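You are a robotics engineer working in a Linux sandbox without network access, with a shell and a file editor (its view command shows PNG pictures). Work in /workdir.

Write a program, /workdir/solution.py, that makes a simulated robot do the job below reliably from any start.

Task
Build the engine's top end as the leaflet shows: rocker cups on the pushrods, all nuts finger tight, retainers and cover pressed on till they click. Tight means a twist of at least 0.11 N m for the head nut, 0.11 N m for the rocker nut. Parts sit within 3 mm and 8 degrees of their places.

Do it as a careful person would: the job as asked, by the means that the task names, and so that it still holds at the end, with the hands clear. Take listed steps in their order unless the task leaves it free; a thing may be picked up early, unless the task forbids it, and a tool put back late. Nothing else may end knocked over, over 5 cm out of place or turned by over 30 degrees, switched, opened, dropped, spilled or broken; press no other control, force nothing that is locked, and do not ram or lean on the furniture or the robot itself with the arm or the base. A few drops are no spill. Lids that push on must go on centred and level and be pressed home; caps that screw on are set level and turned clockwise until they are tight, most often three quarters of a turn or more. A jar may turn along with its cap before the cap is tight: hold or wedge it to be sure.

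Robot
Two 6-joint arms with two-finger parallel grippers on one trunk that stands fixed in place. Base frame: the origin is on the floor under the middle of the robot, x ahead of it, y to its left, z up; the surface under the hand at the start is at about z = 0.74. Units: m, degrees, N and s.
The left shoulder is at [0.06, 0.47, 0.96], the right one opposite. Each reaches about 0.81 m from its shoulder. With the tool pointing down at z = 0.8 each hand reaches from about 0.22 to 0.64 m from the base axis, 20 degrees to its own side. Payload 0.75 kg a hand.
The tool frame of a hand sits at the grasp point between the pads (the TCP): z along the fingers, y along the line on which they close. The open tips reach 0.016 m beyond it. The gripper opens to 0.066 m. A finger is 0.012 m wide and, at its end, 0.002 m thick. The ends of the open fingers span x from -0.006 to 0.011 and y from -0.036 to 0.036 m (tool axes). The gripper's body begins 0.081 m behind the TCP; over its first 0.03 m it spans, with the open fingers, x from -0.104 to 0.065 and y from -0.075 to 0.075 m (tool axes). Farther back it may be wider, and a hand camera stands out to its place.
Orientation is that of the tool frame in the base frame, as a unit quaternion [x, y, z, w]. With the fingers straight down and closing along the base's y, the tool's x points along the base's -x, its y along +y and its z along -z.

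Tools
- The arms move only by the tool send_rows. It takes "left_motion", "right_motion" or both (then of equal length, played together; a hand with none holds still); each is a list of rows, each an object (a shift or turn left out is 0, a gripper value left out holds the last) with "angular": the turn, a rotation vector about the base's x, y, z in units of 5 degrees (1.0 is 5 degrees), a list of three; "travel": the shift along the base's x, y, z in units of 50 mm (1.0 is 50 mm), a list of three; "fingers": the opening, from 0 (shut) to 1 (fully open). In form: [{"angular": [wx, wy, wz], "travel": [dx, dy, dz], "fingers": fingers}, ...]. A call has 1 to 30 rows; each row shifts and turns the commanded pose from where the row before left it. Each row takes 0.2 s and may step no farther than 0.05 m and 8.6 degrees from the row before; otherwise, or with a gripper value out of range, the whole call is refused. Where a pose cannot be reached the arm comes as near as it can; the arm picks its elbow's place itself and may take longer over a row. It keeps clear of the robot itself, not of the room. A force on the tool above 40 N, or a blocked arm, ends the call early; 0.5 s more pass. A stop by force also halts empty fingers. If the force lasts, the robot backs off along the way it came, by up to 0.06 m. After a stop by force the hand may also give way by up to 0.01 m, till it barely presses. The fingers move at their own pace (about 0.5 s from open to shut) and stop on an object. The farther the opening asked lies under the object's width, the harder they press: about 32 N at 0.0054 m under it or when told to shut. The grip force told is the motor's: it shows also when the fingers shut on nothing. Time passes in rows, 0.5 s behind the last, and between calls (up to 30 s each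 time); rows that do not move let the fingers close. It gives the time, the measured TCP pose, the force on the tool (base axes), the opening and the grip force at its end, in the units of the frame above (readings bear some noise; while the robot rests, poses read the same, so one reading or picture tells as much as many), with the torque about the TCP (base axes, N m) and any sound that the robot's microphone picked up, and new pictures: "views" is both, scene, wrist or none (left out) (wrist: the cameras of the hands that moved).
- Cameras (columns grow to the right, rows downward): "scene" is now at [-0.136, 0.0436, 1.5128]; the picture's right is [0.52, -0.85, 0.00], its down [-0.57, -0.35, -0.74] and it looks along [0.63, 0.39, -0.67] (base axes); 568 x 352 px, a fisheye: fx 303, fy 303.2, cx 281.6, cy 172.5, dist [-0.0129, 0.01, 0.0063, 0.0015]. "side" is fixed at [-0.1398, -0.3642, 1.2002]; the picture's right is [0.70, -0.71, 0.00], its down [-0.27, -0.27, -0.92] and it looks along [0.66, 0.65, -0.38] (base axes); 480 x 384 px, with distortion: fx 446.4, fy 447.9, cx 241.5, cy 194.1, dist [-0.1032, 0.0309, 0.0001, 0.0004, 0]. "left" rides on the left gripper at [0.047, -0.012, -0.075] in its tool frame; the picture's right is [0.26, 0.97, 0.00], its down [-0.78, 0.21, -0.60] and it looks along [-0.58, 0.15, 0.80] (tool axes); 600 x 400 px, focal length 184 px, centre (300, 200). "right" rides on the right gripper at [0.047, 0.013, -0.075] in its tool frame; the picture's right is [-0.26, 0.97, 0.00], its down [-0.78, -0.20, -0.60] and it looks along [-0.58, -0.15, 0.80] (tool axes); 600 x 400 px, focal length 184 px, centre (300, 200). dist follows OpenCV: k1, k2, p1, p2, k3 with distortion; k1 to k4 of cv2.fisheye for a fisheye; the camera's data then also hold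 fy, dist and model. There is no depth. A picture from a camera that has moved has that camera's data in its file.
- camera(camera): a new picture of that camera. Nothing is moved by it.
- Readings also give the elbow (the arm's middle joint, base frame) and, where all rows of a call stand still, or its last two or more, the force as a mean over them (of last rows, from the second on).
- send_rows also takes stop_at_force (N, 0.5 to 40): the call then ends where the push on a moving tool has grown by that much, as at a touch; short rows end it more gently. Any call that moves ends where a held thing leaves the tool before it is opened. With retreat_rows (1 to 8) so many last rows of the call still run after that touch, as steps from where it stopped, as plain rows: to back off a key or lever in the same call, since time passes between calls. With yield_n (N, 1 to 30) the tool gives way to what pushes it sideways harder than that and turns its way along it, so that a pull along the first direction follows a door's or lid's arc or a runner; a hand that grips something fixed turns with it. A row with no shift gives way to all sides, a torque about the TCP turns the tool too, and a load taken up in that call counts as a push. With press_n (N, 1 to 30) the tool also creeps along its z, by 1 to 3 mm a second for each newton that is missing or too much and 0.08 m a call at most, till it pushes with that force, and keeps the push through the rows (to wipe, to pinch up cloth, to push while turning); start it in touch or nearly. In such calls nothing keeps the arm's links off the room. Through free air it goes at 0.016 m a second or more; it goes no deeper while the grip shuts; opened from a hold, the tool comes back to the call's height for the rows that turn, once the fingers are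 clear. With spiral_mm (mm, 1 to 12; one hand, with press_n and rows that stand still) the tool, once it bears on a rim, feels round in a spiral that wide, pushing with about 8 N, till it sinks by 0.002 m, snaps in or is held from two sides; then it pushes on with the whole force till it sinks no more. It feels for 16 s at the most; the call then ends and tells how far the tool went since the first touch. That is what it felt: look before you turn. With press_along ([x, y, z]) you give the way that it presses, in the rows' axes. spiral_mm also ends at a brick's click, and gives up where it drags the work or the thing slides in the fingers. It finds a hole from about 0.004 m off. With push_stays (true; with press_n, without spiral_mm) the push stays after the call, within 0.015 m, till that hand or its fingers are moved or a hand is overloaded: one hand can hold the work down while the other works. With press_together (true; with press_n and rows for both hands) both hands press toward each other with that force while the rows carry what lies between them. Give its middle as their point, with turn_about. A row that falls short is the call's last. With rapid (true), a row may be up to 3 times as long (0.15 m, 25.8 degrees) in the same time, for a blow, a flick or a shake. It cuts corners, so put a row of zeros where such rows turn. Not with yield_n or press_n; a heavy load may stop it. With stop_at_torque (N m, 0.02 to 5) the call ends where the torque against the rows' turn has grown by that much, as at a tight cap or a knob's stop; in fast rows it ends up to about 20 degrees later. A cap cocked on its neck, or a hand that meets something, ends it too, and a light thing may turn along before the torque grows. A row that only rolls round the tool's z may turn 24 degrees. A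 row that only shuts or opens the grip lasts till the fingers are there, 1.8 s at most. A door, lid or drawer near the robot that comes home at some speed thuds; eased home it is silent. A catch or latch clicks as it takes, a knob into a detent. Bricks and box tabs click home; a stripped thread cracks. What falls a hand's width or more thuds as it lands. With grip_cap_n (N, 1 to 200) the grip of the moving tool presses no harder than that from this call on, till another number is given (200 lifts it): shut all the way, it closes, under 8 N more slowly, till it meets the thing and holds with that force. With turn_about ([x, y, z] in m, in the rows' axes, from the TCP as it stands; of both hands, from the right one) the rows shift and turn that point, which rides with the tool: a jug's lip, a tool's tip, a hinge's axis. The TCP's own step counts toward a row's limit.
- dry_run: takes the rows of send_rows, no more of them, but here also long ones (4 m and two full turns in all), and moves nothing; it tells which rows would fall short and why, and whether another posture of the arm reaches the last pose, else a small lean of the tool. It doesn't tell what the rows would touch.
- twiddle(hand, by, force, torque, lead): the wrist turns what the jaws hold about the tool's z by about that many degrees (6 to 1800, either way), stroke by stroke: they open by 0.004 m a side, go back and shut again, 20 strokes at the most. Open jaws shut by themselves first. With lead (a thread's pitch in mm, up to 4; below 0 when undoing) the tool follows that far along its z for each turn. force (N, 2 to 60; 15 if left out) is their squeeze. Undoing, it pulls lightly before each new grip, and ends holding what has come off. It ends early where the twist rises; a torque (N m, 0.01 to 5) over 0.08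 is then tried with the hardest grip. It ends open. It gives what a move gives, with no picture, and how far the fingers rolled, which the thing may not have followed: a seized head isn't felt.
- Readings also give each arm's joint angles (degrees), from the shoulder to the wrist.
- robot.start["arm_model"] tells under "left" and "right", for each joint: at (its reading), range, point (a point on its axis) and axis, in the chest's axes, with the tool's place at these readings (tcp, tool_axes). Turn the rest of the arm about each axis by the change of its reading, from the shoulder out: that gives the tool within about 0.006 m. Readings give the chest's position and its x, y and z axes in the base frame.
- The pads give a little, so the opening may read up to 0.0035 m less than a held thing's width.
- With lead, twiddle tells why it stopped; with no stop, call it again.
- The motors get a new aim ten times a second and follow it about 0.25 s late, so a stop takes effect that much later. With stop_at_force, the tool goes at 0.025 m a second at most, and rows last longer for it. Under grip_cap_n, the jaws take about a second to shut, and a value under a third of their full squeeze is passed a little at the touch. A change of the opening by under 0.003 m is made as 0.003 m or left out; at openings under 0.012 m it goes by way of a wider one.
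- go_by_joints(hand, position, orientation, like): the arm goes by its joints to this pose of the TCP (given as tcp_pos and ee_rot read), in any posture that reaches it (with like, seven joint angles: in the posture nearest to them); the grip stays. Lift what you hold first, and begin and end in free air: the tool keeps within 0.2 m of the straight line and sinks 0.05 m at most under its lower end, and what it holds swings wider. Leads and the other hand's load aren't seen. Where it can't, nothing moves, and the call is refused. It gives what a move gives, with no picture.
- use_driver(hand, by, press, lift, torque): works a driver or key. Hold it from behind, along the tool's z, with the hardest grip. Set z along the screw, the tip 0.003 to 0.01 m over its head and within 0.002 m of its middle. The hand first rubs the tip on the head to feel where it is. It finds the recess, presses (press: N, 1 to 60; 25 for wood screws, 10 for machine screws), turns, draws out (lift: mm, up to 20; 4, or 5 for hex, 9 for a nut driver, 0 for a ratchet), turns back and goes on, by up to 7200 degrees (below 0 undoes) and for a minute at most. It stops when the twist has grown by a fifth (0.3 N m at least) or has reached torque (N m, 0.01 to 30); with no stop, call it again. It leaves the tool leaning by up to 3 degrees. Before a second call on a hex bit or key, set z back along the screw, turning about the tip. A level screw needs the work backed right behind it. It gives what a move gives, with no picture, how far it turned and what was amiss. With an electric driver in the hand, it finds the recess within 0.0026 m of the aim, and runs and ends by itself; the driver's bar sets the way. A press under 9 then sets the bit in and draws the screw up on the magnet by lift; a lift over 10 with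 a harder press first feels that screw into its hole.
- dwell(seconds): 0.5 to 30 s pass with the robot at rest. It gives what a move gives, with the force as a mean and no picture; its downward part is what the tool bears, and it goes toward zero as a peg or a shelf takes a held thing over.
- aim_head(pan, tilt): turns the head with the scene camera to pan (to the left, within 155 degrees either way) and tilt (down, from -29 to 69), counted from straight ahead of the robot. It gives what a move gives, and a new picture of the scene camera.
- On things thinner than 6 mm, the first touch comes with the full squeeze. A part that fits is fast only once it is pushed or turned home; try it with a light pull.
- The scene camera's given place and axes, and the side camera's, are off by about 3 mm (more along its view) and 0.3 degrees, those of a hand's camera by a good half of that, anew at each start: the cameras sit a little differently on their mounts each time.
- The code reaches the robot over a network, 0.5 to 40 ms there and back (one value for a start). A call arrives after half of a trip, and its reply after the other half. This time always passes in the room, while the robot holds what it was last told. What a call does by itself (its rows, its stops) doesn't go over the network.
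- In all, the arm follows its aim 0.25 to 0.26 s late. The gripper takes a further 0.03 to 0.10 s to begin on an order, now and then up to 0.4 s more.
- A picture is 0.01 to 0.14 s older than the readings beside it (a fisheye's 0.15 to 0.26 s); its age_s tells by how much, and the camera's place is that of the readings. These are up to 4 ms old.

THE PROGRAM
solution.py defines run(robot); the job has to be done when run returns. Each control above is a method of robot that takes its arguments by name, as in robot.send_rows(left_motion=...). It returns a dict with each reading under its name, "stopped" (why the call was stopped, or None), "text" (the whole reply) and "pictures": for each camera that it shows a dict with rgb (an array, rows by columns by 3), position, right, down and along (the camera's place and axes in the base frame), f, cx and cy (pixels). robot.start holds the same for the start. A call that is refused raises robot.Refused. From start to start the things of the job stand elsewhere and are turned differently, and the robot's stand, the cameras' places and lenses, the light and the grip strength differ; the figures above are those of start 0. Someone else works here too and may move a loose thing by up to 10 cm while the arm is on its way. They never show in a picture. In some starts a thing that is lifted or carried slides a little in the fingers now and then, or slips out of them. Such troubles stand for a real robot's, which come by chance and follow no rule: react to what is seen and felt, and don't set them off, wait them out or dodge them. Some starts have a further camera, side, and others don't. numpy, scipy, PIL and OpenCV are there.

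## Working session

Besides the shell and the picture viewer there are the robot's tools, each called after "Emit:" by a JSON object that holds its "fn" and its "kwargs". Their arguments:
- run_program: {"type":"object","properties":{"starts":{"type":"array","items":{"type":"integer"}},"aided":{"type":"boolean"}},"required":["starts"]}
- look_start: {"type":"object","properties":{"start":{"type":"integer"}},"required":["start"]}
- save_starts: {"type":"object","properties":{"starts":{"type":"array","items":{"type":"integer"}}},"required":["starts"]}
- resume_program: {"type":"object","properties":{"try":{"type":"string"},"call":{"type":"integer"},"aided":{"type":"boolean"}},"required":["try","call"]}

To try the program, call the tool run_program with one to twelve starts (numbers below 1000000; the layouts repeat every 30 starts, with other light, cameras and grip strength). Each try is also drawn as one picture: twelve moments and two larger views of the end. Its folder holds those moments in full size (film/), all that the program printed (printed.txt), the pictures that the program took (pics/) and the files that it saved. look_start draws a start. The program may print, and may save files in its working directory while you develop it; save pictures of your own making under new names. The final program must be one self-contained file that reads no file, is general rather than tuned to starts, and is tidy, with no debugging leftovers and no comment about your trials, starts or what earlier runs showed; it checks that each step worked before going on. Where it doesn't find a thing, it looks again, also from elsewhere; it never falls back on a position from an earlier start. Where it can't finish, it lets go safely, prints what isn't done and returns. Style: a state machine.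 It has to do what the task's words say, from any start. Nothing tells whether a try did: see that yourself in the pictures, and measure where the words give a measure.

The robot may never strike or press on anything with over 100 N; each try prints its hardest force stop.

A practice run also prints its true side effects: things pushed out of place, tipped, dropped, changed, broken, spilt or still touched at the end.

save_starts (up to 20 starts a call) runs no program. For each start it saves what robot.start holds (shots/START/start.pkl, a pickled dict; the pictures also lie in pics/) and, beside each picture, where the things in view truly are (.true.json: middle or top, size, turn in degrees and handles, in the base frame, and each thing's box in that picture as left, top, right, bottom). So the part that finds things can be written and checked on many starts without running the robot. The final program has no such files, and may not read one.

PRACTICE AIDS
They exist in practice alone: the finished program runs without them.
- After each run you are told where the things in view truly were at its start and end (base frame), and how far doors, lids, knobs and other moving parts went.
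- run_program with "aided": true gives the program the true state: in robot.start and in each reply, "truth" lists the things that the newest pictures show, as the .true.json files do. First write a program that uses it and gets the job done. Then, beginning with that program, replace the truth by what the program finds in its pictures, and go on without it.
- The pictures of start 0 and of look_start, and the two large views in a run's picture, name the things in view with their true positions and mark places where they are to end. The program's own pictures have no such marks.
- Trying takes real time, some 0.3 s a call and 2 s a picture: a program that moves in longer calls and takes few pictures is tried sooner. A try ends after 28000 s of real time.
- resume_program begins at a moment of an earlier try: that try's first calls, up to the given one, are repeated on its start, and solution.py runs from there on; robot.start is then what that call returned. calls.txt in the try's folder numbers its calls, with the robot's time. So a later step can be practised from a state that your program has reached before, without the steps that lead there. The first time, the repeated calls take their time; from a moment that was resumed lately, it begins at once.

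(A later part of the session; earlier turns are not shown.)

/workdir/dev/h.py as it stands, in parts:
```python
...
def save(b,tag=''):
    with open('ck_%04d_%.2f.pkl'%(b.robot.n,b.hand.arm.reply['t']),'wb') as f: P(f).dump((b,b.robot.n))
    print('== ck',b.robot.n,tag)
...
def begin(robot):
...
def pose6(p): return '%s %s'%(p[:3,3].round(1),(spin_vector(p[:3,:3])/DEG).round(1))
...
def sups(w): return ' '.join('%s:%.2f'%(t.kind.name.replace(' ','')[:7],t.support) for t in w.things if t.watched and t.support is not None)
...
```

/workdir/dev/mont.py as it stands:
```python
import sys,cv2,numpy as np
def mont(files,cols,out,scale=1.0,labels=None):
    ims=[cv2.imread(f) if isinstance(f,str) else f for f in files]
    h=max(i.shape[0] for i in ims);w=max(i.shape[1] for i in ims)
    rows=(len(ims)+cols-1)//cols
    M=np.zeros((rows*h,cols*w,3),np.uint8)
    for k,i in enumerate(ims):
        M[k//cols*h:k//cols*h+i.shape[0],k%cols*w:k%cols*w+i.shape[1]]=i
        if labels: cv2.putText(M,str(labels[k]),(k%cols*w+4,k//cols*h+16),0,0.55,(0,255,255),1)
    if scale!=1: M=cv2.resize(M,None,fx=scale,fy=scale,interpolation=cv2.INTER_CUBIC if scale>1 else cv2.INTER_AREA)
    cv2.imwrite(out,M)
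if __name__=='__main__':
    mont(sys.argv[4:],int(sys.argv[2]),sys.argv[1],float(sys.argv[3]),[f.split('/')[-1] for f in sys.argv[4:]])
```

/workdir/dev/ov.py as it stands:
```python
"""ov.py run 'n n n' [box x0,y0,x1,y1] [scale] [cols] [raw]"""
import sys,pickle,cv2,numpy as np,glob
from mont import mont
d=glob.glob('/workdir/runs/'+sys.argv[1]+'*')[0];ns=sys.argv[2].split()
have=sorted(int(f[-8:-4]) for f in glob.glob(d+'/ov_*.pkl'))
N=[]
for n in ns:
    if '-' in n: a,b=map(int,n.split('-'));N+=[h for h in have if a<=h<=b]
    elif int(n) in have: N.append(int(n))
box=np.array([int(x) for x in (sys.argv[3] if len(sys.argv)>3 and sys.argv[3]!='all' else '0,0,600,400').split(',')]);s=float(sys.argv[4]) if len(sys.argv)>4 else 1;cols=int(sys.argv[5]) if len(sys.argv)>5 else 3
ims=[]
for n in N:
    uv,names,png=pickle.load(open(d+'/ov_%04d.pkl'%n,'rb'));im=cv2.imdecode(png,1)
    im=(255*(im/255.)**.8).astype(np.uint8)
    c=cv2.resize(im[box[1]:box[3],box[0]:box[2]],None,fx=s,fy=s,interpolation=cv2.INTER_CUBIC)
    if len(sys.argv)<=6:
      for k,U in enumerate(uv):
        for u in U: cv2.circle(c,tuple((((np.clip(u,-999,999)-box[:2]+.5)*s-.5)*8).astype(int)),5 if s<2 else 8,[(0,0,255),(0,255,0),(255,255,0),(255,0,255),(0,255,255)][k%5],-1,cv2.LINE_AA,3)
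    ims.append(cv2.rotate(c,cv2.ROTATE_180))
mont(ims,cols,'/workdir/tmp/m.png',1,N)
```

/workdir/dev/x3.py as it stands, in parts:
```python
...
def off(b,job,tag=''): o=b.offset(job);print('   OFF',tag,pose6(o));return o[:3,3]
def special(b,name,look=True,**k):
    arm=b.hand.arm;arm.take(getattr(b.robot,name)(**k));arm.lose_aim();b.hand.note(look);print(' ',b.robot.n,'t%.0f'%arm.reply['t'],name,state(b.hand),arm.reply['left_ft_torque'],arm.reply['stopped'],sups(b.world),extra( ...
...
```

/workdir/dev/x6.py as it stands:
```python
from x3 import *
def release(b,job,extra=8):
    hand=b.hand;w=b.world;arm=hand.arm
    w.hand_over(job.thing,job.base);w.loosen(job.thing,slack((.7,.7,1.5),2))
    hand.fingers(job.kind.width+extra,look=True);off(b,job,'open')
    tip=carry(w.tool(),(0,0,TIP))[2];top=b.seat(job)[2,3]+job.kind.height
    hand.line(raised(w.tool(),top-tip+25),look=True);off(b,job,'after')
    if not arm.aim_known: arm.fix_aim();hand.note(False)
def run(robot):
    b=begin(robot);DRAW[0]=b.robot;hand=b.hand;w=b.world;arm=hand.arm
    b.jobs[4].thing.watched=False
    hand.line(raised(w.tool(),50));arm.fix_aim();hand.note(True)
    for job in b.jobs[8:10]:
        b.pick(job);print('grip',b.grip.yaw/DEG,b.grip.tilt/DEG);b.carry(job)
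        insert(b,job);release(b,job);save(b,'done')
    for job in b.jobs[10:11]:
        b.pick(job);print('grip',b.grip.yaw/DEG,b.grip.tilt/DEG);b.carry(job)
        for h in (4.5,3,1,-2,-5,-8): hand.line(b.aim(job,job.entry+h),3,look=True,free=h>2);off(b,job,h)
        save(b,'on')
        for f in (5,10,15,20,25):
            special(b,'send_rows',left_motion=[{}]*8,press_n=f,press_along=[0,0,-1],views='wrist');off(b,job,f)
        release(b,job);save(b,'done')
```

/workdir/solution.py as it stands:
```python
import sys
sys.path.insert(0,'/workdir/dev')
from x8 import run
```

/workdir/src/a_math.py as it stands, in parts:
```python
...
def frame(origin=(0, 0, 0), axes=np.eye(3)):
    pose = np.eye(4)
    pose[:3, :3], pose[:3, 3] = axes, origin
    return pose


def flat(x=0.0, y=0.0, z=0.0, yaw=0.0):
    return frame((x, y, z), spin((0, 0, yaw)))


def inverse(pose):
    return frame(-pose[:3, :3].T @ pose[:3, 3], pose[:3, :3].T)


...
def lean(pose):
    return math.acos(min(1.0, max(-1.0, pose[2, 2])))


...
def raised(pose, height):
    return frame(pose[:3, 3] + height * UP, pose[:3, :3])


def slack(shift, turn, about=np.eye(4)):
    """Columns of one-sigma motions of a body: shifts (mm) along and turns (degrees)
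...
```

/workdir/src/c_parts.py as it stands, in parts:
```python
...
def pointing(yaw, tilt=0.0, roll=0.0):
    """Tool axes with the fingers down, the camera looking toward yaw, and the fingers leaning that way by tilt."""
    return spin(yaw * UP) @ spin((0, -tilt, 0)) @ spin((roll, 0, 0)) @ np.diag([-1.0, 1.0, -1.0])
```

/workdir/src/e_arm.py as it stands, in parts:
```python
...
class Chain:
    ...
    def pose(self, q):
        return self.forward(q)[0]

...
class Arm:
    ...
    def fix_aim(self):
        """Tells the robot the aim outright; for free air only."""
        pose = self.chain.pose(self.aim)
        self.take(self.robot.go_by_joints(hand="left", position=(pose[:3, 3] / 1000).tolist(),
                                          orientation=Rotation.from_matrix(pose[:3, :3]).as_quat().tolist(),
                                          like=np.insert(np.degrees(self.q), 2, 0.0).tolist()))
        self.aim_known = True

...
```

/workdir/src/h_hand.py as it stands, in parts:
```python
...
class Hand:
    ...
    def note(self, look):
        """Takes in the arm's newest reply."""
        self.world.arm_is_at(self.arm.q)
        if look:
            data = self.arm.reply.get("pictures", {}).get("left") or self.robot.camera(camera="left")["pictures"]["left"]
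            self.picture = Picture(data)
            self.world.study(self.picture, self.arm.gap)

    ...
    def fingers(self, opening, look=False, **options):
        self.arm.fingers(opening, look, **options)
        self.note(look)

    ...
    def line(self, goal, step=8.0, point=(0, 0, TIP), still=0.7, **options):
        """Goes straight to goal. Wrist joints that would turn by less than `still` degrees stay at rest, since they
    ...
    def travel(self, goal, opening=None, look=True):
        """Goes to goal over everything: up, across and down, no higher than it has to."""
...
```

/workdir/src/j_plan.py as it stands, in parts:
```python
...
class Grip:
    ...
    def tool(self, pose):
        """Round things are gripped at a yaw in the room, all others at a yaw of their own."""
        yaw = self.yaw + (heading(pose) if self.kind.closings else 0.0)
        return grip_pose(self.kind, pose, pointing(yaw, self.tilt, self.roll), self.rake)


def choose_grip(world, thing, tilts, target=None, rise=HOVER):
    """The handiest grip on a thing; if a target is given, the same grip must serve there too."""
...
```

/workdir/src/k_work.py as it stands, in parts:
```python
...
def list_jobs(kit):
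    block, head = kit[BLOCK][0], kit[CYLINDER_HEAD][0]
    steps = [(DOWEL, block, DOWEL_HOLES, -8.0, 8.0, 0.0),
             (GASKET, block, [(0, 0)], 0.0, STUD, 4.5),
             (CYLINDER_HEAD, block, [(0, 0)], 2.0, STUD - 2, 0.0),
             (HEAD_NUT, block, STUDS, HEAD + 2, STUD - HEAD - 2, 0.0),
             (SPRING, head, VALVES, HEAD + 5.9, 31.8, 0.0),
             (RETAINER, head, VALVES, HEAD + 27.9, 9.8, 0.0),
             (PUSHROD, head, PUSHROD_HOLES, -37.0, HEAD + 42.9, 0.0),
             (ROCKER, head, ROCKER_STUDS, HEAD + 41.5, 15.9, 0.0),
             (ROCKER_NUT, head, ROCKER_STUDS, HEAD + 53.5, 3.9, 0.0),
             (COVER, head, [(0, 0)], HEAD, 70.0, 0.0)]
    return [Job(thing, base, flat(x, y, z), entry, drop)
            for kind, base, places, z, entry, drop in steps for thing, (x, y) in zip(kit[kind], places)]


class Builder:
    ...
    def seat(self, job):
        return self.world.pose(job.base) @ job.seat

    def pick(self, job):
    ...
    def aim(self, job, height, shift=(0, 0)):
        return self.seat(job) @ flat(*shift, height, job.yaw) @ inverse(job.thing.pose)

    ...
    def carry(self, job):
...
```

Emit:
{"fn": "resume_program", "kwargs": {"try": "019_start0", "call": 217}}

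```text
start 0: the program ran to its end; ended at 774 s after 42 calls; force stops 0; side effects: none; picture: runs/020_start0/film.png
truly, at the start (base frame, m): locating dowel middle [0.566, 0.089, 0.76], turned -111.0 degrees; locating dowel middle [0.548, 0.042, 0.76], turned -111.0 degrees; copper head gasket middle [0.355, 0.532, 0.755], turned -76.0 degrees; cylinder head middle [0.53, 0.536, 0.784], turned -76.0 degrees; valve spring middle [0.51, 0.11, 0.761], turned -111.0 degrees; engine pushrod middle [0.522, -0.023, 0.805], turned -111.0 degrees; rocker arm middle [0.444, 0.018, 0.757], turned -111.0 degrees; valve spring middle [0.492, 0.064, 0.761], turned -111.0 degrees; engine pushrod middle [0.503, -0.075, 0.805], turned -111.0 degrees; rocker arm middle [0.427, -0.024, 0.757], turned -111.0 degrees; head nut middle [0.398, 0.153, 0.761], turned -111.0 degrees; head nut middle [0.377, 0.099, 0.761], turned -111.0 degrees; head nut middle [0.356, 0.045, 0.761], turned -111.0 degrees; head nut middle [0.335, -0.009, 0.761], turned -111.0 degrees; spring retainer middle [0.454, 0.132, 0.754], turned -111.0 degrees; rocker nut middle [0.439, -0.074, 0.757], turned -111.0 degrees
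truly, at the end (base frame, m): locating dowel middle [0.445, 0.286, 0.824], turned -57.0 degrees; copper head gasket middle [0.455, 0.339, 0.823], turned -90.0 degrees; cylinder head middle [0.45, 0.34, 0.868], turned -90.0 degrees; valve spring middle [0.43, 0.361, 0.871], turned -89.0 degrees; engine pushrod middle [0.481, 0.36, 0.841], turned -66.0 degrees; rocker arm middle [0.455, 0.361, 0.9], turned -90.0 degrees; valve spring middle [0.43, 0.318, 0.871], turned -55.0 degrees; engine pushrod middle [0.481, 0.319, 0.841], turned -56.0 degrees; rocker arm middle [0.456, 0.319, 0.9], turned -91.0 degrees; head nut middle [0.412, 0.394, 0.865], turned -85.0 degrees; head nut middle [0.376, 0.099, 0.761], turned -111.0 degrees; head nut middle [0.356, 0.045, 0.761], turned -111.0 degrees; head nut middle [0.335, -0.009, 0.761], turned -111.0 degrees; spring retainer middle [0.43, 0.361, 0.886], turned -88.0 degrees; rocker nut middle [0.438, -0.074, 0.757], turned -111.0 degrees; spring retainer middle [0.43, 0.319, 0.886], turned -96.0 degrees
0.79  
  248 t753 fingers  F[-4.  5.  3.] gap 14.4/32N   left_mean force: [-2.04, 2.95, 2.24]
  249 t755 line err [-0.7  1.6 -4.1] [0.5 0.  0.2] F[ 2. -1. -3.] gap 14.4/32N tray:0.69 rocker:0.76 held [ 4.9  0.1 20.7] [ 120.4 -121.   -11.8] 
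grip 90.0 12.0
== ck 249 picked
  250 t760 travel err [ 0.9 -2.8  1.4] [ 0.  -0.2 -0.5] F[ 4. -2. -0.] gap 14.4/32N block:0.61 tray:0.64 cover:0.77 head:0.70 rocker:0.44 rocker:0.60 held [ 4.9  0.2 20.9] [ 120.3 -120.8  -11.6] 
  251 t762 line err [-0.5  0.9  0.6] [ 0.3 -0.1 -0.4] F[-0.  0.  1.] gap 14.4/32N block:0.58 tray:0.60 cover:0.80 head:0.65 rocker:0.44 rocker:0.65 held [ 4.8  0.2 21. ] [ 120.3 -120.7  -11.5] 
   OFF  [-1.  -0.5 22.4] [ 0.1  0.4 -0.4]
  252 t763 line err [-0.6  1.  -1.1] [ 0.5  0.3 -0.6] F[-1.  1. -0.] gap 14.4/32N block:0.57 tray:0.59 cover:0.74 head:0.63 rocker:0.44 rocker:0.61 held [ 4.8  0.2 21. ] [ 120.3 -120.7  -11.5] 
   OFF 4.5 [-1.2 -0.6 19.3] [-0.3  0.6 -0.6]
  253 t764 line err [-0.1  0.8 -0.2] [ 0.6  0.2 -0.7] F[-1.  0.  1.] gap 14.4/32N block:0.59 tray:0.60 cover:0.76 head:0.65 rocker:0.45 rocker:0.60 held [ 4.8  0.2 21.1] [ 120.3 -120.7  -11.4] 
   OFF 3.5 [-0.9 -0.1 19.2] [-0.2  0.6 -0.7]
  254 t766 line err [ 0.3  0.7 -0.4] [ 0.7  0.2 -0.7] F[-1.  2. -0.] gap 14.4/32N block:0.58 tray:0.59 head:0.65 rocker:0.40 rocker:0.60 held [ 4.8  0.2 21.1] [ 120.3 -120.6  -11.4] 
   OFF 2.5 [-0.8  0.3 18. ] [-0.2  0.7 -0.7]
  255 t768 line err [ 1.7 -0.2 -0.2] [ 0.5 -0.3 -1.1] F[ 1. -1.  2.] gap 14.4/32N block:0.55 tray:0.59 head:0.65 rocker:0.38 rocker:0.64 held [ 4.8  0.3 21.1] [ 120.3 -120.6  -11.3] 
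   OFF 11.9 [ 0.   1.8 11.6] [ 0.3  0.6 -1.1]
  256 t769 line err [ 1.7 -0.7 -0. ] [ 0.4 -0.3 -0.7] F[1. 0. 2.] gap 14.4/32N block:0.53 tray:0.57 head:0.61 rocker:0.41 rocker:0.61 held [ 4.8  0.3 21.1] [ 120.3 -120.6  -11.3] 
   OFF 2.9000000000000004 [0.6 1.7 2.9] [ 0.2  0.4 -0.7]
  257 t771 line err [ 0.8 -0.4 -1. ] [ 0.6  0.3 -0.7] F[ 0. -1.  1.] gap 14.4/32N block:0.55 tray:0.54 head:0.63 rocker:0.40 rocker:0.55 held [ 4.8  0.3 21.1] [ 120.3 -120.6  -11.3] 
   OFF -1.0 [ 0.3  0.8 -1.9] [-0.3  0.6 -0.7]
  258 t772 fingers  F[-2.  1.  1.] gap 22.3/0N block:0.53 tray:0.56 head:0.63 rocker:0.42 rocker:0.61  left_mean force: [-1.19, 0.29, 0.29]
   OFF open [ 0.2  0.4 -2.1] [-0.6  0.9 -0.7]
  259 t774 line err [-0.5  1.1  0.4] [0.1 0.1 0.4] F[ 0. -1. -2.] gap 22.3/0N block:0.60 tray:0.60 cover:0.81 head:0.68 rocker:0.49 rocker:0.57  
   OFF after [ 0.2  0.4 -2.1] [-0.6  1.1 -0.7]
== ck 259 done
```

```bash
cd /workdir; sed -n '1,42p' runs/020_start0/printed.txt | cut -c1-230 | sed 's/block:.*head:/head:/'  ; python3 dev/ov.py 020 "230 232 235 237 241 243 244 247 251 257 259" 150,80,450,330 1.6 4
```

```text
resumed /workdir/runs/019_start0/ck_0217_682.90.pkl
  218 t688 travel err [ 0.   1.3 -0.1] [ 0.1 -0.1  0.2] F[ 1. -1.  2.] gap 31.7/0N head:0.70 retaine:0.76  
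  219 t690 line err [ 0.9  1.4 -0.9] [ 0.5 -0.2  0.3] F[1. 0. 1.] gap 31.7/0N head:0.70 retaine:0.75  
  220 t692 line err [ 0.7  1.4 -0.3] [ 0.5 -0.2  0.3] F[1. 1. 2.] gap 31.7/0N head:0.68 retaine:0.52  
  221 t693 line err [ 0.6  1.6 -0.5] [ 0.6 -0.2  0.3] F[ 3. -1. -0.] gap 31.7/0N head:0.69 retaine:0.57  
  222 t694 fingers  F[ 4. -2.  0.] gap 18.4/32N head:0.68 retaine:0.56  left_mean force: [2.71, -1.67, -0.2]
[ 3.1  0.  18.7] [-98.6 149.6   0.5]
   OFF  [-0.5 -0.2  1.5] [ 0.3 -0.2 -0. ]
  223 t696 send_rows F[-4. -0. 16.] gap 18.4/33N [0.11, 0.23, 0.0] None head:0.67 retaine:0.69 left_mean force: [-2.1, 0.18, 12.61]
   OFF 15 [-0.   0.6  0.7] [ 1.8 -0.8 -0. ]
  224 t699 send_rows F[-5.  1. 18.] gap 18.7/32N [0.04, 0.27, 0.02] None head:0.63 retaine:0.54 left_mean force: [-5.01, 1.45, 17.25] | heard: snap
   OFF 19 [ 0.3  0.9 -1.7] [ 2.3 -1.1  0. ]
  225 t701 send_rows F[-8.  2. 23.] gap 18.7/32N [-0.04, 0.3, -0.01] None head:0.61 retaine:0.50 left_mean force: [-7.97, 2.52, 23.93]
   OFF 23 [ 0.5  1.3 -2.3] [ 2.7 -1.2  0. ]
  226 t704 send_rows F[-9.  1. 28.] gap 18.7/32N [-0.01, 0.47, -0.04] None head:0.61 retaine:0.54 left_mean force: [-9.32, 3.13, 28.23]
   OFF 27 [ 0.5  1.5 -2.4] [ 2.9 -1.3  0. ]
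  227 t706 fingers  F[ 0.  0. -1.] gap 27.7/0N head:0.62 retaine:0.84  left_mean force: [-0.56, 0.01, 1.18]
   OFF open [ 0.4  1.2 -0.8] [ 4.8 -2.3  0. ]
  228 t708 line err [ -0.7   2.7 -11.5] [ 0.5  0.5 -0.1] F[-0.  0. -2.] gap 27.7/0N head:0.68 retaine:0.91  
   OFF after [ 0.3  1.3 -0.9] [ 4.8 -2.1  0. ]
== ck 229 done
  230 t715 travel err [ 0.4 -1.   1.7] [ 0.1 -0.5  0.7] F[-4.  3.  1.] gap 27.7/0N tray:0.70 rocker:0.69  
  231 t716 line err [-1.7  1.8 -0.4] [ 0.2 -0.3  0.3] F[ 1. -1.  1.] gap 27.7/0N tray:0.70 rocker:0.73  
  232 t719 line err [ 0.1  0.5 -1.9] [ 0.6 -0.1  0.2] F[-5.  4.  2.] gap 27.4/0N tray:0.67 rocker:0.76  
  233 t720 fingers  F[-2.  1.  2.] gap 14.4/32N   left_mean force: [-2.62, 3.04, 1.08]
  234 t722 line err [ 0.2  1.1 -1.3] [ 0.1 -0.2 -0.1] F[ 2. -2. -2.] gap 14.4/32N tray:0.68 rocker:0.77 held [ 3.5  0.2 16.4] [ 125.7 -124.3   -3.8] 
grip 90.0 4.0
== ck 234 picked
  235 t728 travel err [ 2.6 -0.5  0.6] [ 0.1 -0.4 -0.5] F[ 5. -2.  0.] gap 14.4/32N head:0.67 rocker:0.60 held [ 3.5  0.2 16.4] [ 125.7 -124.3   -3.7] 
  236 t730 line err [ 1.7  0.9 -0.7] [ 0.4 -0.2 -0.6] F[ 1. -0.  2.] gap 14.4/32N head:0.64 rocker:0.60 held [ 3.5  0.2 16.5] [ 125.6 -124.2   -3.6] 
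   OFF  [-1.   1.7 21.1] [ 0.2  0.5 -0.6]
  237 t731 line err [1.1 1.2 0.3] [ 0.8 -0.1 -0.6] F[ 4. -0. -1.] gap 14.4/32N head:0.63 rocker:0.58 held [ 3.5  0.2 16.5] [ 125.6 -124.2   -3.6] 
   OFF 4.5 [-1.3  1.1 20.7] [ 0.1  0.8 -0.6]
  238 t732 line err [-0.2 -0.6 -0.8] [ 0.3  0.4 -0.2] F[-1.  0. -0.] gap 14.4/32N head:0.65 rocker:0.54 held [ 3.4  0.2 16.5] [ 125.6 -124.2   -3.5] 
   OFF 3.5 [ 0.6 -0.2 18.6] [-0.3  0.4 -0.2]
  239 t734 line err [-1.  -0.3 -1. ] [ 0.5  0.7 -0.2] F[-2. -0.  0.] gap 14.4/32N head:0.65 rocker:0.52 held [ 3.4  0.2 16.5] [ 125.6 -124.2   -3.4] 
   OFF 2.5 [ 0.3 -1.  17.4] [-0.7  0.5 -0.2]
  240 t735 line err [ 1.6 -1.2  1.5] [ 0.2 -0.4 -0.2] F[0. 1. 3.] gap 14.4/32N head:0.66 rocker:0.56 held [ 3.4  0.3 16.5] [ 125.6 -124.1   -3.4] 
   OFF 11.9 [ 1.2  1.6 13.3] [ 0.3  0.3 -0.2]
  241 t737 line err [ 0.5 -0.1  0.6] [ 0.4 -0.2 -0.2] F[0. 0. 1.] gap 14.4/32N head:0.61 rocker:0.57 held [ 3.4  0.3 16.5] [ 125.6 -124.1   -3.3] 
   OFF 2.9000000000000004 [0.1 0.5 3.4] [ 0.2  0.5 -0.2]
  242 t739 line err [ 0.5 -0.  -0.6] [ 0.5 -0.2 -0.2] F[-1.  0.  1.] gap 14.4/32N head:0.60 rocker:0.57 held [ 3.4  0.3 16.5] [ 125.6 -124.1   -3.2] 
```

View /workdir/tmp/m.png

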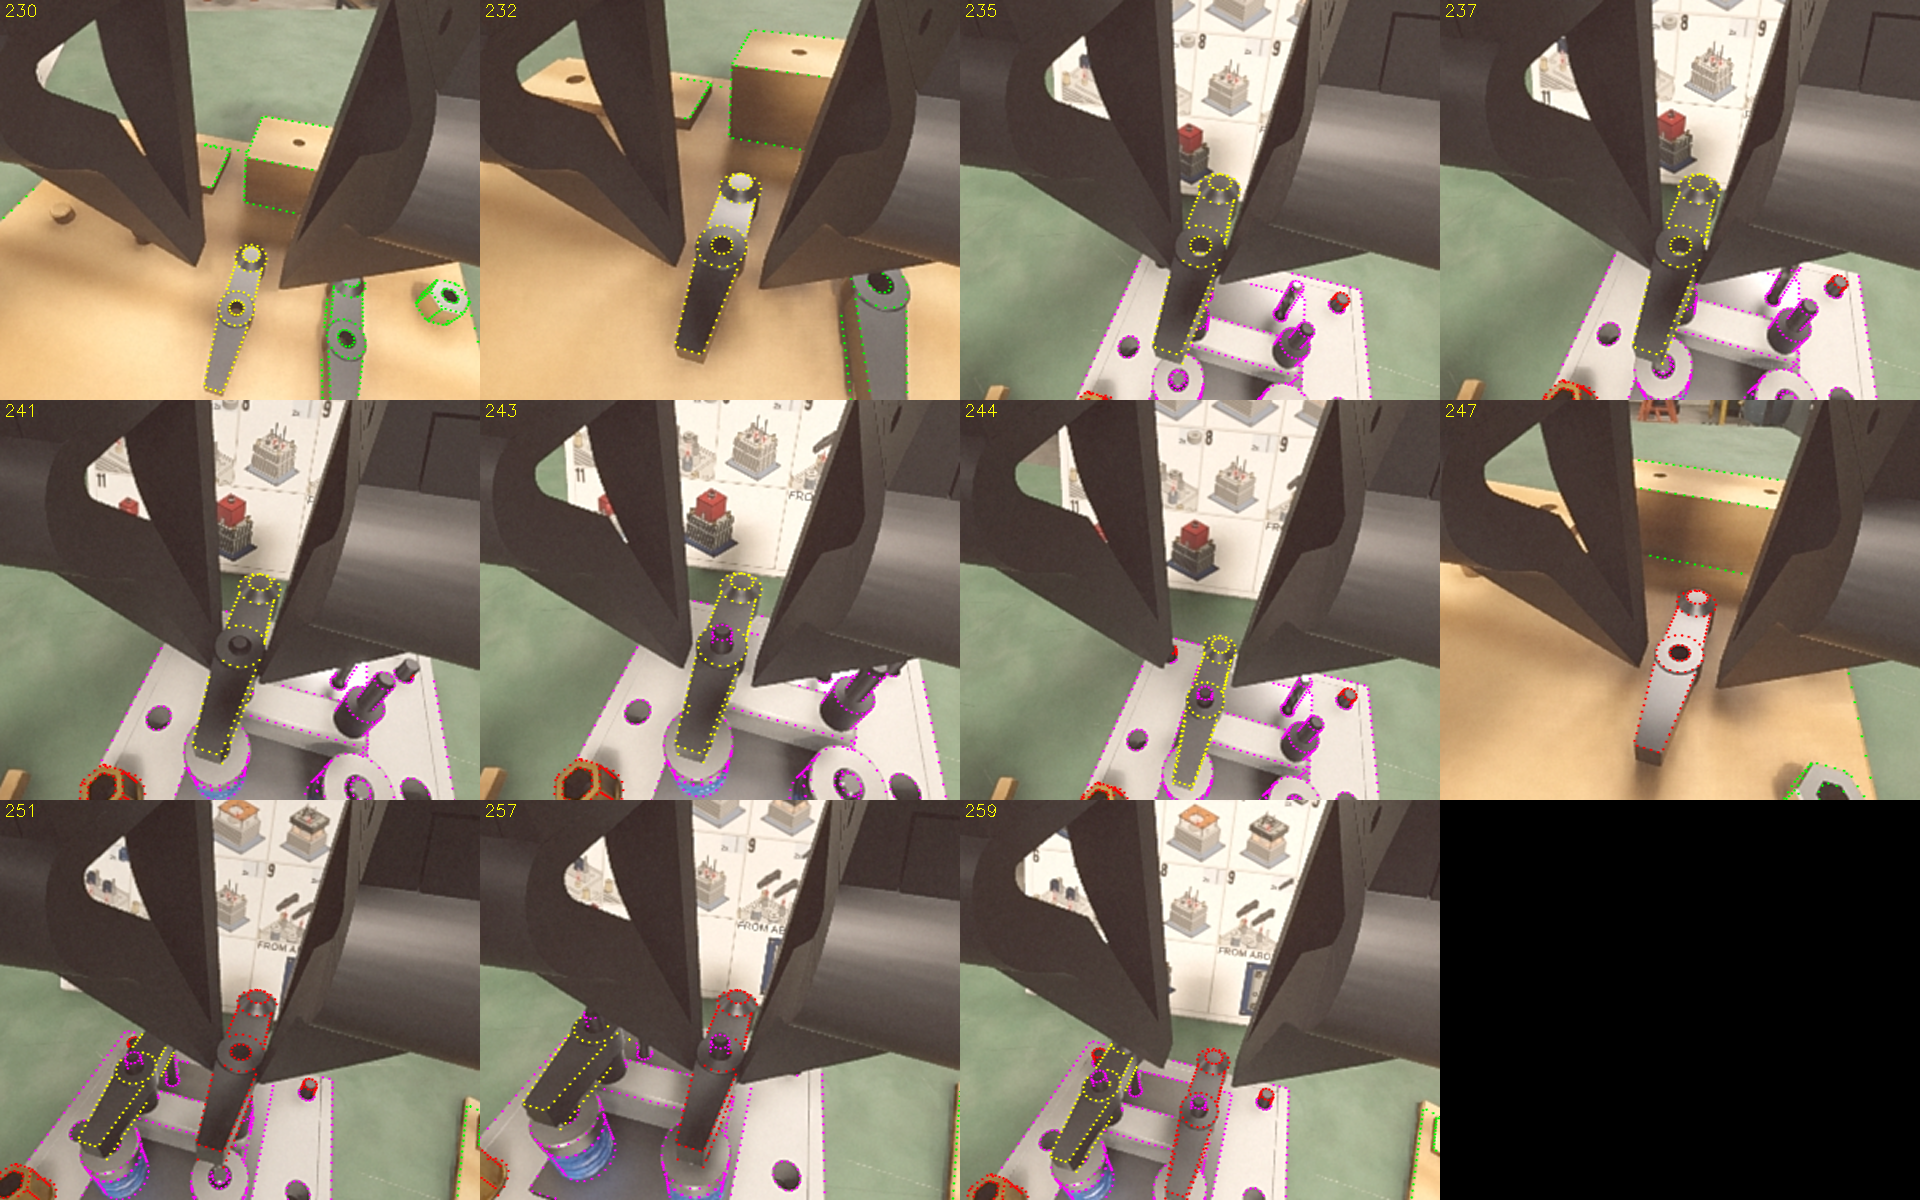

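```bash
cd /workdir; sed -i 's/(ROCKER, head, ROCKER_STUDS, HEAD + 41.5, 15.9, 0.0)/(ROCKER, head, ROCKER_STUDS, HEAD + 39.0, 18.4, 0.0)/; s/(ROCKER_NUT, head, ROCKER_STUDS, HEAD + 53.5, 3.9, 0.0)/(ROCKER_NUT, head, ROCKER_STUDS, HEAD + 51.0, 6.4, 0.0)/' src/k_work.py; cat > dev/x9.py <<'E'
from x6 import *
def run(robot):
    b=begin(robot);DRAW[0]=b.robot;hand=b.hand;w=b.world;arm=hand.arm
    def settle(j): w.put(j.thing,j.base,j.seat@flat(yaw=j.yaw),slack(.3,.3));j.thing.watched=False
    for j,n in zip(b.jobs[14:],list_jobs(b.kit)[14:]): j.seat=n.seat;j.entry=n.entry
    for j in b.jobs[14:16]: settle(j)
    for job in b.jobs[16:18]:
        b.pick(job);print('grip',b.grip.yaw/DEG,b.grip.tilt/DEG,arm.q/DEG);save(b,'picked');b.carry(job)
        for h in (4.5,3,1,-2,-4): hand.line(b.aim(job,job.entry+h),3,look=True,free=h>2);off(b,job,h)
        save(b,'on');print(arm.q/DEG);z=job.entry-1
        if lean(inverse(w.tool())@frame(axes=pointing(0)))>5*DEG: hand.fingers(24);w.put(job.thing,job.base,job.seat@flat(z=z),slack((.1,.1,1.5),(.3,.3,20)));hand.line(raised(w.tool(),30),look=True);off(b,job);save(b);continue
        for by in (720,720,720,720):
            special(b,'twiddle',look=False,hand='left',by=by,lead=1.0,torque=0.2);print(arm.q/DEG)
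            z=max(0,z-by/360*1.0);stop=arm.reply['stopped']
            w.put(job.thing,job.base,job.seat@flat(z=z),slack((.1,.1,1.5),(.3,.3,20)));hand.note(True);z=off(b,job,sups(w))[2]
            if stop: break
        hand.line(raised(w.tool(),30),look=True);arm.fix_aim();hand.note(False);off(b,job);save(b)
E
sed -i 's/x8/x9/' solution.py
```

```text
(no output)
```

Emit:
{"fn": "resume_program", "kwargs": {"try": "020_start0", "call": 259}}

```text
start 0: the program ran to its end; ended at 838 s after 28 calls; force stops 0; side effects: none; picture: runs/021_start0/film.png
truly, at the start (base frame, m): locating dowel middle [0.566, 0.089, 0.76], turned -111.0 degrees; locating dowel middle [0.548, 0.042, 0.76], turned -111.0 degrees; copper head gasket middle [0.355, 0.532, 0.755], turned -76.0 degrees; cylinder head middle [0.53, 0.536, 0.784], turned -76.0 degrees; valve spring middle [0.51, 0.11, 0.761], turned -111.0 degrees; engine pushrod middle [0.522, -0.023, 0.805], turned -111.0 degrees; rocker arm middle [0.444, 0.018, 0.757], turned -111.0 degrees; valve spring middle [0.492, 0.064, 0.761], turned -111.0 degrees; engine pushrod middle [0.503, -0.075, 0.805], turned -111.0 degrees; rocker arm middle [0.427, -0.024, 0.757], turned -111.0 degrees; head nut middle [0.398, 0.153, 0.761], turned -111.0 degrees; head nut middle [0.377, 0.099, 0.761], turned -111.0 degrees; head nut middle [0.356, 0.045, 0.761], turned -111.0 degrees; head nut middle [0.335, -0.009, 0.761], turned -111.0 degrees; spring retainer middle [0.454, 0.132, 0.754], turned -111.0 degrees; rocker nut middle [0.439, -0.074, 0.757], turned -111.0 degrees
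truly, at the end (base frame, m): copper head gasket middle [0.455, 0.339, 0.823], turned -90.0 degrees; cylinder head middle [0.45, 0.34, 0.868], turned -90.0 degrees; valve spring middle [0.43, 0.361, 0.871], turned -89.0 degrees; engine pushrod middle [0.481, 0.36, 0.841], turned -66.0 degrees; rocker arm middle [0.455, 0.361, 0.9], turned -90.0 degrees; valve spring middle [0.43, 0.318, 0.871], turned -55.0 degrees; engine pushrod middle [0.481, 0.319, 0.841], turned -56.0 degrees; rocker arm middle [0.455, 0.319, 0.9], turned -91.0 degrees; head nut middle [0.412, 0.394, 0.865], turned -85.0 degrees; head nut middle [0.376, 0.099, 0.761], turned -111.0 degrees; head nut middle [0.356, 0.045, 0.761], turned -111.0 degrees; head nut middle [0.335, -0.009, 0.761], turned -111.0 degrees; spring retainer middle [0.43, 0.361, 0.886], turned -88.0 degrees; rocker nut middle [0.454, 0.319, 0.919], turned -80.0 degrees; spring retainer middle [0.43, 0.319, 0.886], turned -96.0 degrees; rocker nut middle [0.454, 0.361, 0.919], turned -80.0 degrees
[ 0.  -0.   6.8] [-0.   0.1  9.3]
== ck 273 
  274 t812 travel err [ 1.2  0.6 -0.2] [-0.   0.3 -0.1] F[-0.  1.  0.] gap 24.1/0N tray:0.65 rockern:0.75  
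  275 t814 line err [ 0.5 -2.1  1.8] [-0.1  0.2 -0.2] F[-0.  0.  1.] gap 24.1/0N tray:0.67 rockern:0.72  
  276 t816 line err [1.8 0.1 0.5] [-0.3  0.2  0.1] F[ 1. -1.  2.] gap 24.1/0N tray:0.77 rockern:0.73  
  277 t817 fingers  F[-4.  5.  3.] gap 13.0/32N   left_mean force: [-1.43, 1.79, 2.05]
  278 t820 line err [-0.7  0.1  0.2] [ 0.2 -0.1  0. ] F[ 1. -2. -2.] gap 13.0/32N tray:0.62 rockern:0.81 held [ 4.9  0.  20.2] [  79.1 -137.   -16.9] 
grip 59.99999999999999 24.0 [56.02 59.51 45.88 -3.6  51.06  6.3 ]
== ck 278 picked
  279 t825 travel err [-0.5 -1.6 -0.3] [-0.1 -0.2 -0.2] F[ 4. -2. -1.] gap 13.0/32N block:0.51 tray:0.78 head:0.63 rockern:0.66 rockern:0.85 held [ 4.8  0.1 20.3] [  79.2 -137.   -16.9] 
  280 t827 line err [-1.2  0.1  0.9] [-0.1 -0.2  0.1] F[-0.  0.  1.] gap 13.0/32N block:0.50 tray:0.78 head:0.60 rockern:0.63 rockern:0.79 held [ 4.8  0.1 20.5] [  79.3 -137.   -16.8] 
  281 t828 line err [-0.8  1.  -0.4] [0.1 0.2 0.4] F[-3.  1. -0.] gap 13.0/32N block:0.52 tray:0.77 head:0.61 rockern:0.63 rockern:0.81 held [ 4.7  0.1 20.6] [  79.4 -137.1  -16.8] 
   OFF 4.5 [-1.  -0.7 10.4] [-0.1  0.  10.4]
  282 t829 line err [-0.5 -0.1 -0.5] [0.1 0.2 0.5] F[-2.  2. -0.] gap 13.0/32N block:0.48 tray:0.77 head:0.59 rockern:0.61 rockern:0.83 held [ 4.6  0.1 20.7] [  79.4 -137.1  -16.8] 
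   OFF 3 [ 0.2 -0.5  8.9] [-0.2  0.1 10.5]
  283 t831 line err [0.7 0.1 0.8] [0.2 0.  0.2] F[-3.  1.  1.] gap 13.0/32N block:0.46 tray:0.77 head:0.60 rockern:0.60 rockern:0.79 held [ 4.6  0.1 20.7] [  79.5 -137.1  -16.7] 
   OFF 1 [-0.1  0.8  8.2] [ 0.   0.2 10.2]
  284 t832 line err [ 0.6 -0.   2.2] [ 0.1 -0.3  0.4] F[-6.  4. 14.] gap 13.0/32N block:0.46 tray:0.77 head:0.59 rockern:0.59 rockern:0.76 held [ 4.6  0.1 20.7] [  79.5 -137.1  -16.8] 
   OFF -2 [0.  0.7 6.6] [ 0.3  0.1 10.4]
  285 t834 line err [0.6 0.  4.2] [-0.2 -0.3  0.2] F[-4.  1. 15.] gap 13.0/32N block:0.45 tray:0.77 head:0.60 rockern:0.61 rockern:0.75 held [ 4.5  0.1 20.7] [  79.5 -137.1  -16.8] 
   OFF -4 [0.  0.6 6.6] [ 0.2 -0.2 10.2]
== ck 285 on
[ 21.72   2.54 115.97  -2.1   37.18   2.49]
  286 t836 fingers  F[ 1. -0.  1.] gap 24.1/0N   left_mean force: [-0.68, 0.27, 1.61]
  287 t838 line err [ 0.4 -1.5  0.4] [ 0.2 -0.   0. ] F[ 0.  0. -2.] gap 24.1/0N tray:0.80 head:0.62 rockern:0.63 rockern:0.75  
   OFF  [0.  0.  7.2] [-0.1 -0.1 10.8]
== ck 287
```

```bash
cd /workdir; sed -n '1,24p' runs/021_start0/printed.txt | cut -c1-230 | sed 's/block:.*head:/head:/'  ; python3 dev/ov.py 021 "262 266 271 273 276 280 285 287" 150,80,450,330 1.6 4
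```

```text
resumed /workdir/runs/020_start0/ck_0259_774.20.pkl
  260 t779 travel err [ 1.7  2.4 -0.4] [0.  0.1 0.1] F[-4.  5.  1.] gap 25.6/0N tray:0.72 rockern:0.66  
  261 t781 line err [ 0.7  0.4 -0.8] [ 0.1  0.1 -0.2] F[-0.  1.  0.] gap 25.6/0N tray:0.70 rockern:0.67  
  262 t783 line err [-0.3  0.6 -1.3] [ 0.1  0.  -0.6] F[-2.  4.  1.] gap 25.6/0N tray:0.66 rockern:0.70  
  263 t784 fingers  F[1. 1. 5.] gap 13.0/32N   left_mean force: [-0.82, 2.01, 2.95]
  264 t786 line err [-0.3 -0.8  0.5] [-0.1  0.1  0. ] F[-0.  0. -3.] gap 13.0/31N tray:0.72 rockern:0.71 held [ 0.5 -0.  18.3] [  86.2 -149.4   -6.5] 
grip 59.99999999999999 8.0 [59.09 61.02 40.2  -2.11 71.17  7.71]
== ck 264 picked
  265 t793 travel err [ 0.  -2.1  1.8] [ 0.  -0.2 -0.5] F[ 4. -2. -0.] gap 13.0/32N head:0.62 rockern:0.83 held [ 0.4 -0.  18.5] [  86.3 -149.4   -6.5] 
  266 t795 line err [ 1.3 -0.7  0.9] [ 0.  -0.2 -0.2] F[1. 0. 1.] gap 13.0/32N head:0.64 rockern:0.81 held [ 0.3 -0.  18.7] [  86.2 -149.5   -6.4] 
  267 t796 line err [-0.3  0.4  0.2] [ 0.1  0.  -0.2] F[ 1. -0.  1.] gap 13.0/32N head:0.64 rockern:0.80 held [ 0.2 -0.  18.8] [  86.2 -149.5   -6.4] 
   OFF 4.5 [-0.3 -0.3 11. ] [0.  0.1 9.8]
  268 t797 line err [ 0.5 -0.4 -0.3] [ 0.1  0.2 -0.2] F[-3.  0. -0.] gap 13.0/32N head:0.62 rockern:0.85 held [ 0.2  0.  18.9] [  86.1 -149.6   -6.4] 
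   OFF 3 [0.4 0.5 9. ] [-0.2  0.1  9.9]
  269 t799 line err [ 0.4 -0.2 -0.5] [ 0.2  0.4 -0.1] F[-0.  0.  3.] gap 13.0/32N head:0.65 rockern:0.83 held [ 0.2  0.  18.9] [  86.1 -149.6   -6.4] 
   OFF 1 [0.2 0.3 6.8] [-0.5  0.2  9.9]
  270 t800 line err [ 0.4 -0.2  2.4] [ 0.  -0.1 -0.1] F[ 0. -1.  4.] gap 13.0/32N head:0.66 rockern:0.87 held [ 0.3  0.  19. ] [  86.  -149.6   -6.5] 
   OFF -2 [0.2 0.4 6.8] [0.1 0.1 9.9]
  271 t802 line err [ 0.6 -0.2  4.2] [-0.  -0.3 -0.1] F[-5.  2. 16.] gap 13.0/32N head:0.65 rockern:0.86 held [ 0.3  0.  19. ] [  85.9 -149.5   -6.5] 
   OFF -4 [0.2 0.6 6.6] [ 0.2 -0.  10. ]
== ck 271 on
[ 15.57   8.34 105.39  -0.32  57.51  -5.29]
  272 t804 fingers  F[1. 0. 2.] gap 24.1/0N   left_mean force: [0.12, 0.11, 1.98]
  273 t805 line err [ 0.3 -0.3  0.5] [-0.  -0.1 -0.1] F[ 0. -0. -3.] gap 24.1/0N head:0.63 rockern:0.67  
```

View /workdir/tmp/m.png

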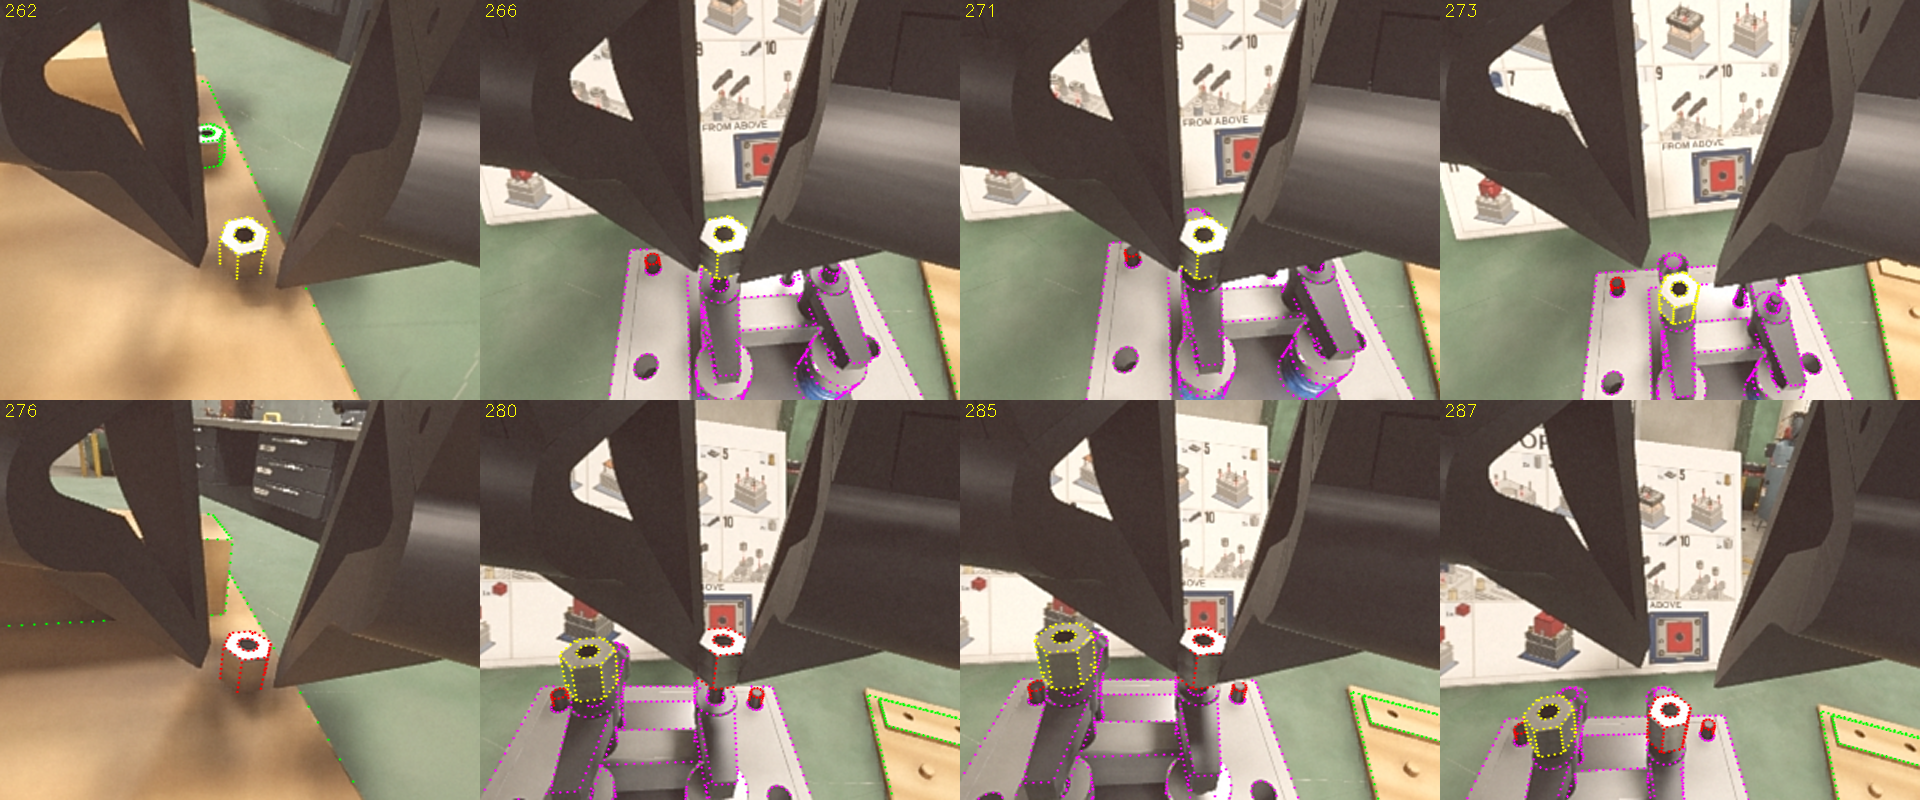

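```bash
cd /workdir; cat > dev/x10.py <<'E'
from x6 import *
def run(robot):
    b=begin(robot);DRAW[0]=b.robot;hand=b.hand;w=b.world;arm=hand.arm
    def settle(j): w.put(j.thing,j.base,j.seat@flat(yaw=j.yaw),slack(.3,.3));j.thing.watched=False
    for job in b.jobs[16:18]:
        th=job.thing;g=choose_grip(w,th,[0]);hand.travel(raised(g.tool(w.pose(th)),30),g.opening)
        for h in (14,0,0): hand.line(raised(g.tool(w.pose(th)),h),4,look=True)
        print(pose6(inverse(w.tool())@w.pose(th)),arm.q/DEG);z=6.8
        for by in (1440,720,720,720):
            special(b,'twiddle',look=False,hand='left',by=by,lead=1.0,torque=0.2);print(arm.q/DEG)
            z=max(0,z-by/360*1.0);stop=arm.reply['stopped']
            w.put(job.thing,job.base,job.seat@flat(z=z),slack((.1,.1,1.5),(.3,.3,20)));hand.note(True);z=off(b,job,sups(w))[2];print(pose6(inverse(w.tool())@w.pose(th)))
            if stop: break
        hand.line(raised(w.tool(),30),look=True);arm.fix_aim();hand.note(False);off(b,job);save(b)
    job=b.jobs[18]
    b.pick(job);print('grip',b.grip.yaw/DEG,b.grip.tilt/DEG);save(b,'picked');b.carry(job);save(b,'carried')
E
sed -i 's/x9/x10/' solution.py
```

```text
(no output)
```

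Emit:
{"fn": "resume_program", "kwargs": {"try": "021_start0", "call": 287}}

```text
start 0: the program ran to its end; ended at 1216 s after 32 calls; force stops 0; side effects: wj valve cover is still touched; picture: runs/022_start0/film.png
truly, at the start (base frame, m): locating dowel middle [0.566, 0.089, 0.76], turned -111.0 degrees; locating dowel middle [0.548, 0.042, 0.76], turned -111.0 degrees; copper head gasket middle [0.355, 0.532, 0.755], turned -76.0 degrees; cylinder head middle [0.53, 0.536, 0.784], turned -76.0 degrees; valve spring middle [0.51, 0.11, 0.761], turned -111.0 degrees; engine pushrod middle [0.522, -0.023, 0.805], turned -111.0 degrees; rocker arm middle [0.444, 0.018, 0.757], turned -111.0 degrees; valve spring middle [0.492, 0.064, 0.761], turned -111.0 degrees; engine pushrod middle [0.503, -0.075, 0.805], turned -111.0 degrees; rocker arm middle [0.427, -0.024, 0.757], turned -111.0 degrees; head nut middle [0.398, 0.153, 0.761], turned -111.0 degrees; head nut middle [0.377, 0.099, 0.761], turned -111.0 degrees; head nut middle [0.356, 0.045, 0.761], turned -111.0 degrees; head nut middle [0.335, -0.009, 0.761], turned -111.0 degrees; spring retainer middle [0.454, 0.132, 0.754], turned -111.0 degrees; rocker nut middle [0.439, -0.074, 0.757], turned -111.0 degrees
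truly, at the end (base frame, m): locating dowel middle [0.445, 0.286, 0.824], turned -56.0 degrees; copper head gasket middle [0.456, 0.34, 0.823], turned -90.0 degrees; cylinder head middle [0.451, 0.34, 0.868], turned -89.0 degrees; valve spring middle [0.43, 0.361, 0.871], turned -88.0 degrees; rocker arm middle [0.456, 0.361, 0.9], turned -89.0 degrees; valve spring middle [0.431, 0.319, 0.871], turned -54.0 degrees; engine pushrod middle [0.481, 0.319, 0.841], turned -56.0 degrees; rocker arm middle [0.457, 0.319, 0.9], turned -90.0 degrees; head nut middle [0.412, 0.394, 0.865], turned -83.0 degrees; head nut middle [0.376, 0.099, 0.761], turned -111.0 degrees; head nut middle [0.356, 0.045, 0.761], turned -111.0 degrees; head nut middle [0.335, -0.009, 0.761], turned -111.0 degrees; spring retainer middle [0.431, 0.361, 0.886], turned -87.0 degrees; rocker nut middle [0.455, 0.319, 0.913], turned -94.0 degrees; spring retainer middle [0.431, 0.319, 0.886], turned -95.0 degrees; rocker nut middle [0.455, 0.361, 0.913], turned -97.0 degrees
0.6 -2.4] [ 0.3 -0.2 -0.3] F[-3.  1. -0.] gap 25.9/0N block:0.71 tray:0.60 head:0.66 rockern:0.62 rockern:0.67  
[-1.2 -0.2 16.3] [-89.5 156.    0.4] [21.62 16.04 94.32 -1.48 69.74  1.21]
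  304 t1079 twiddle F[ 0.  0. -1.] gap 22.3/0N [-0.03, -0.08, 0.0] None block:0.71 tray:0.60 head:0.66 rockern:0.62 rockern:0.67 left_mean force: [-0.89, 0.35, -0.77] | fingers rolled: 1050.0 | strokes: 7
[  21.73   16.39   94.28   -1.5    69.39 -145.71]
   OFF block:0.63 tray:0.66 head:0.66 rockern:0.60 rockern:0.53 [-0. -0.  4.] [  0.1  -0.  -22.3]
[ 0.5 -0.4 16.8] [ -82.9 -159.6    0.3]
  306 t1126 twiddle F[ 0.  0. -0.] gap 22.3/0N [0.03, 0.04, 0.03] None block:0.63 tray:0.66 head:0.66 rockern:0.60 rockern:0.53 left_mean force: [0.63, -0.36, -0.7] | fingers rolled: 720.0 | strokes: 5
[  21.58   16.53   94.59   -1.55   68.83 -143.72]
   OFF block:0.64 tray:0.66 head:0.66 rockern:0.53 rockern:0.58 [-0.  -0.   1.9] [ -0.    0.  -14.7]
[-0.5  0.3 16.4] [ 90.7 155.4   0.1]
  308 t1188 twiddle F[-1.  0. -1.] gap 42.1/0N [-0.01, -0.1, 0.01] the twist at the wrist rose to the torque asked for block:0.64 tray:0.66 head:0.66 rockern:0.53 rockern:0.58 left_mean force: [-0.67, 0.28, -0.55] | fingers rolled: 512.0 | strokes: 6 | stopped: the twist at the wrist rose to the torque asked for
[ 21.72  17.    92.44  -0.89  71.44 -70.8 ]
   OFF tray:0.63 head:0.58 rockern:0.66 rockern:0.56 [-0.   0.1  0.2] [-0.2 -0.  -3. ]
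[ 3.7  0.1 25.2] [   0.9 -179.9    1.1]
  310 t1190 line err [1.2 0.1 7.5] [-0.1 -1.3 -0. ] F[-0.  1. -2.] gap 42.1/0N tray:0.64 head:0.70 rockern:0.80 rockern:0.58  
   OFF  [-0.   0.1  0.3] [-0.2 -0.  -3.4]
== ck 311 
  313 t1200 travel err [-2.   2.8  1.1] [0.5 0.1 0.2] F[1. 0. 0.] gap 45.4/0N cover:0.87  
  314 t1202 line err [-0.3  0.4 -0.4] [ 0.5  0.3 -0.2] F[1. 0. 1.] gap 45.4/0N cover:0.89  
  315 t1204 line err [0.3 0.3 0.7] [ 0.6  0.3 -0.2] F[0. 1. 1.] gap 45.4/0N cover:0.91  
  316 t1206 fingers  F[-2.  1.  5.] gap 27.0/32N   left_mean force: [-1.52, 0.43, 4.09]
  317 t1208 line err [-0.8 -0.3 -2.8] [-0.1  0.4  0.1] F[-0.  0. -4.] gap 27.0/32N cover:0.91 held [ 2.  -0.4 91.4] [ 70.  165.7   0.6] 
grip 36.0 0.0
== ck 317 picked
  318 t1214 travel err [-1.4 -3.6  1.8] [-0.5  0.6 -0.9] F[ 4. -2. -1.] gap 27.0/32N block:0.67 cover:0.84 head:0.90 held [ 2.2 -0.2 91.5] [ 70.  165.7   0.3] 
  319 t1216 line err [-0.7  0.2  0.9] [-0.6  0.3  0.3] F[ 4. -2. -0.] gap 27.0/32N block:0.69 cover:0.86 head:0.93 held [ 2.3 -0.1 91.5] [ 70.  165.7   0.2] 
== ck 319 carried
```

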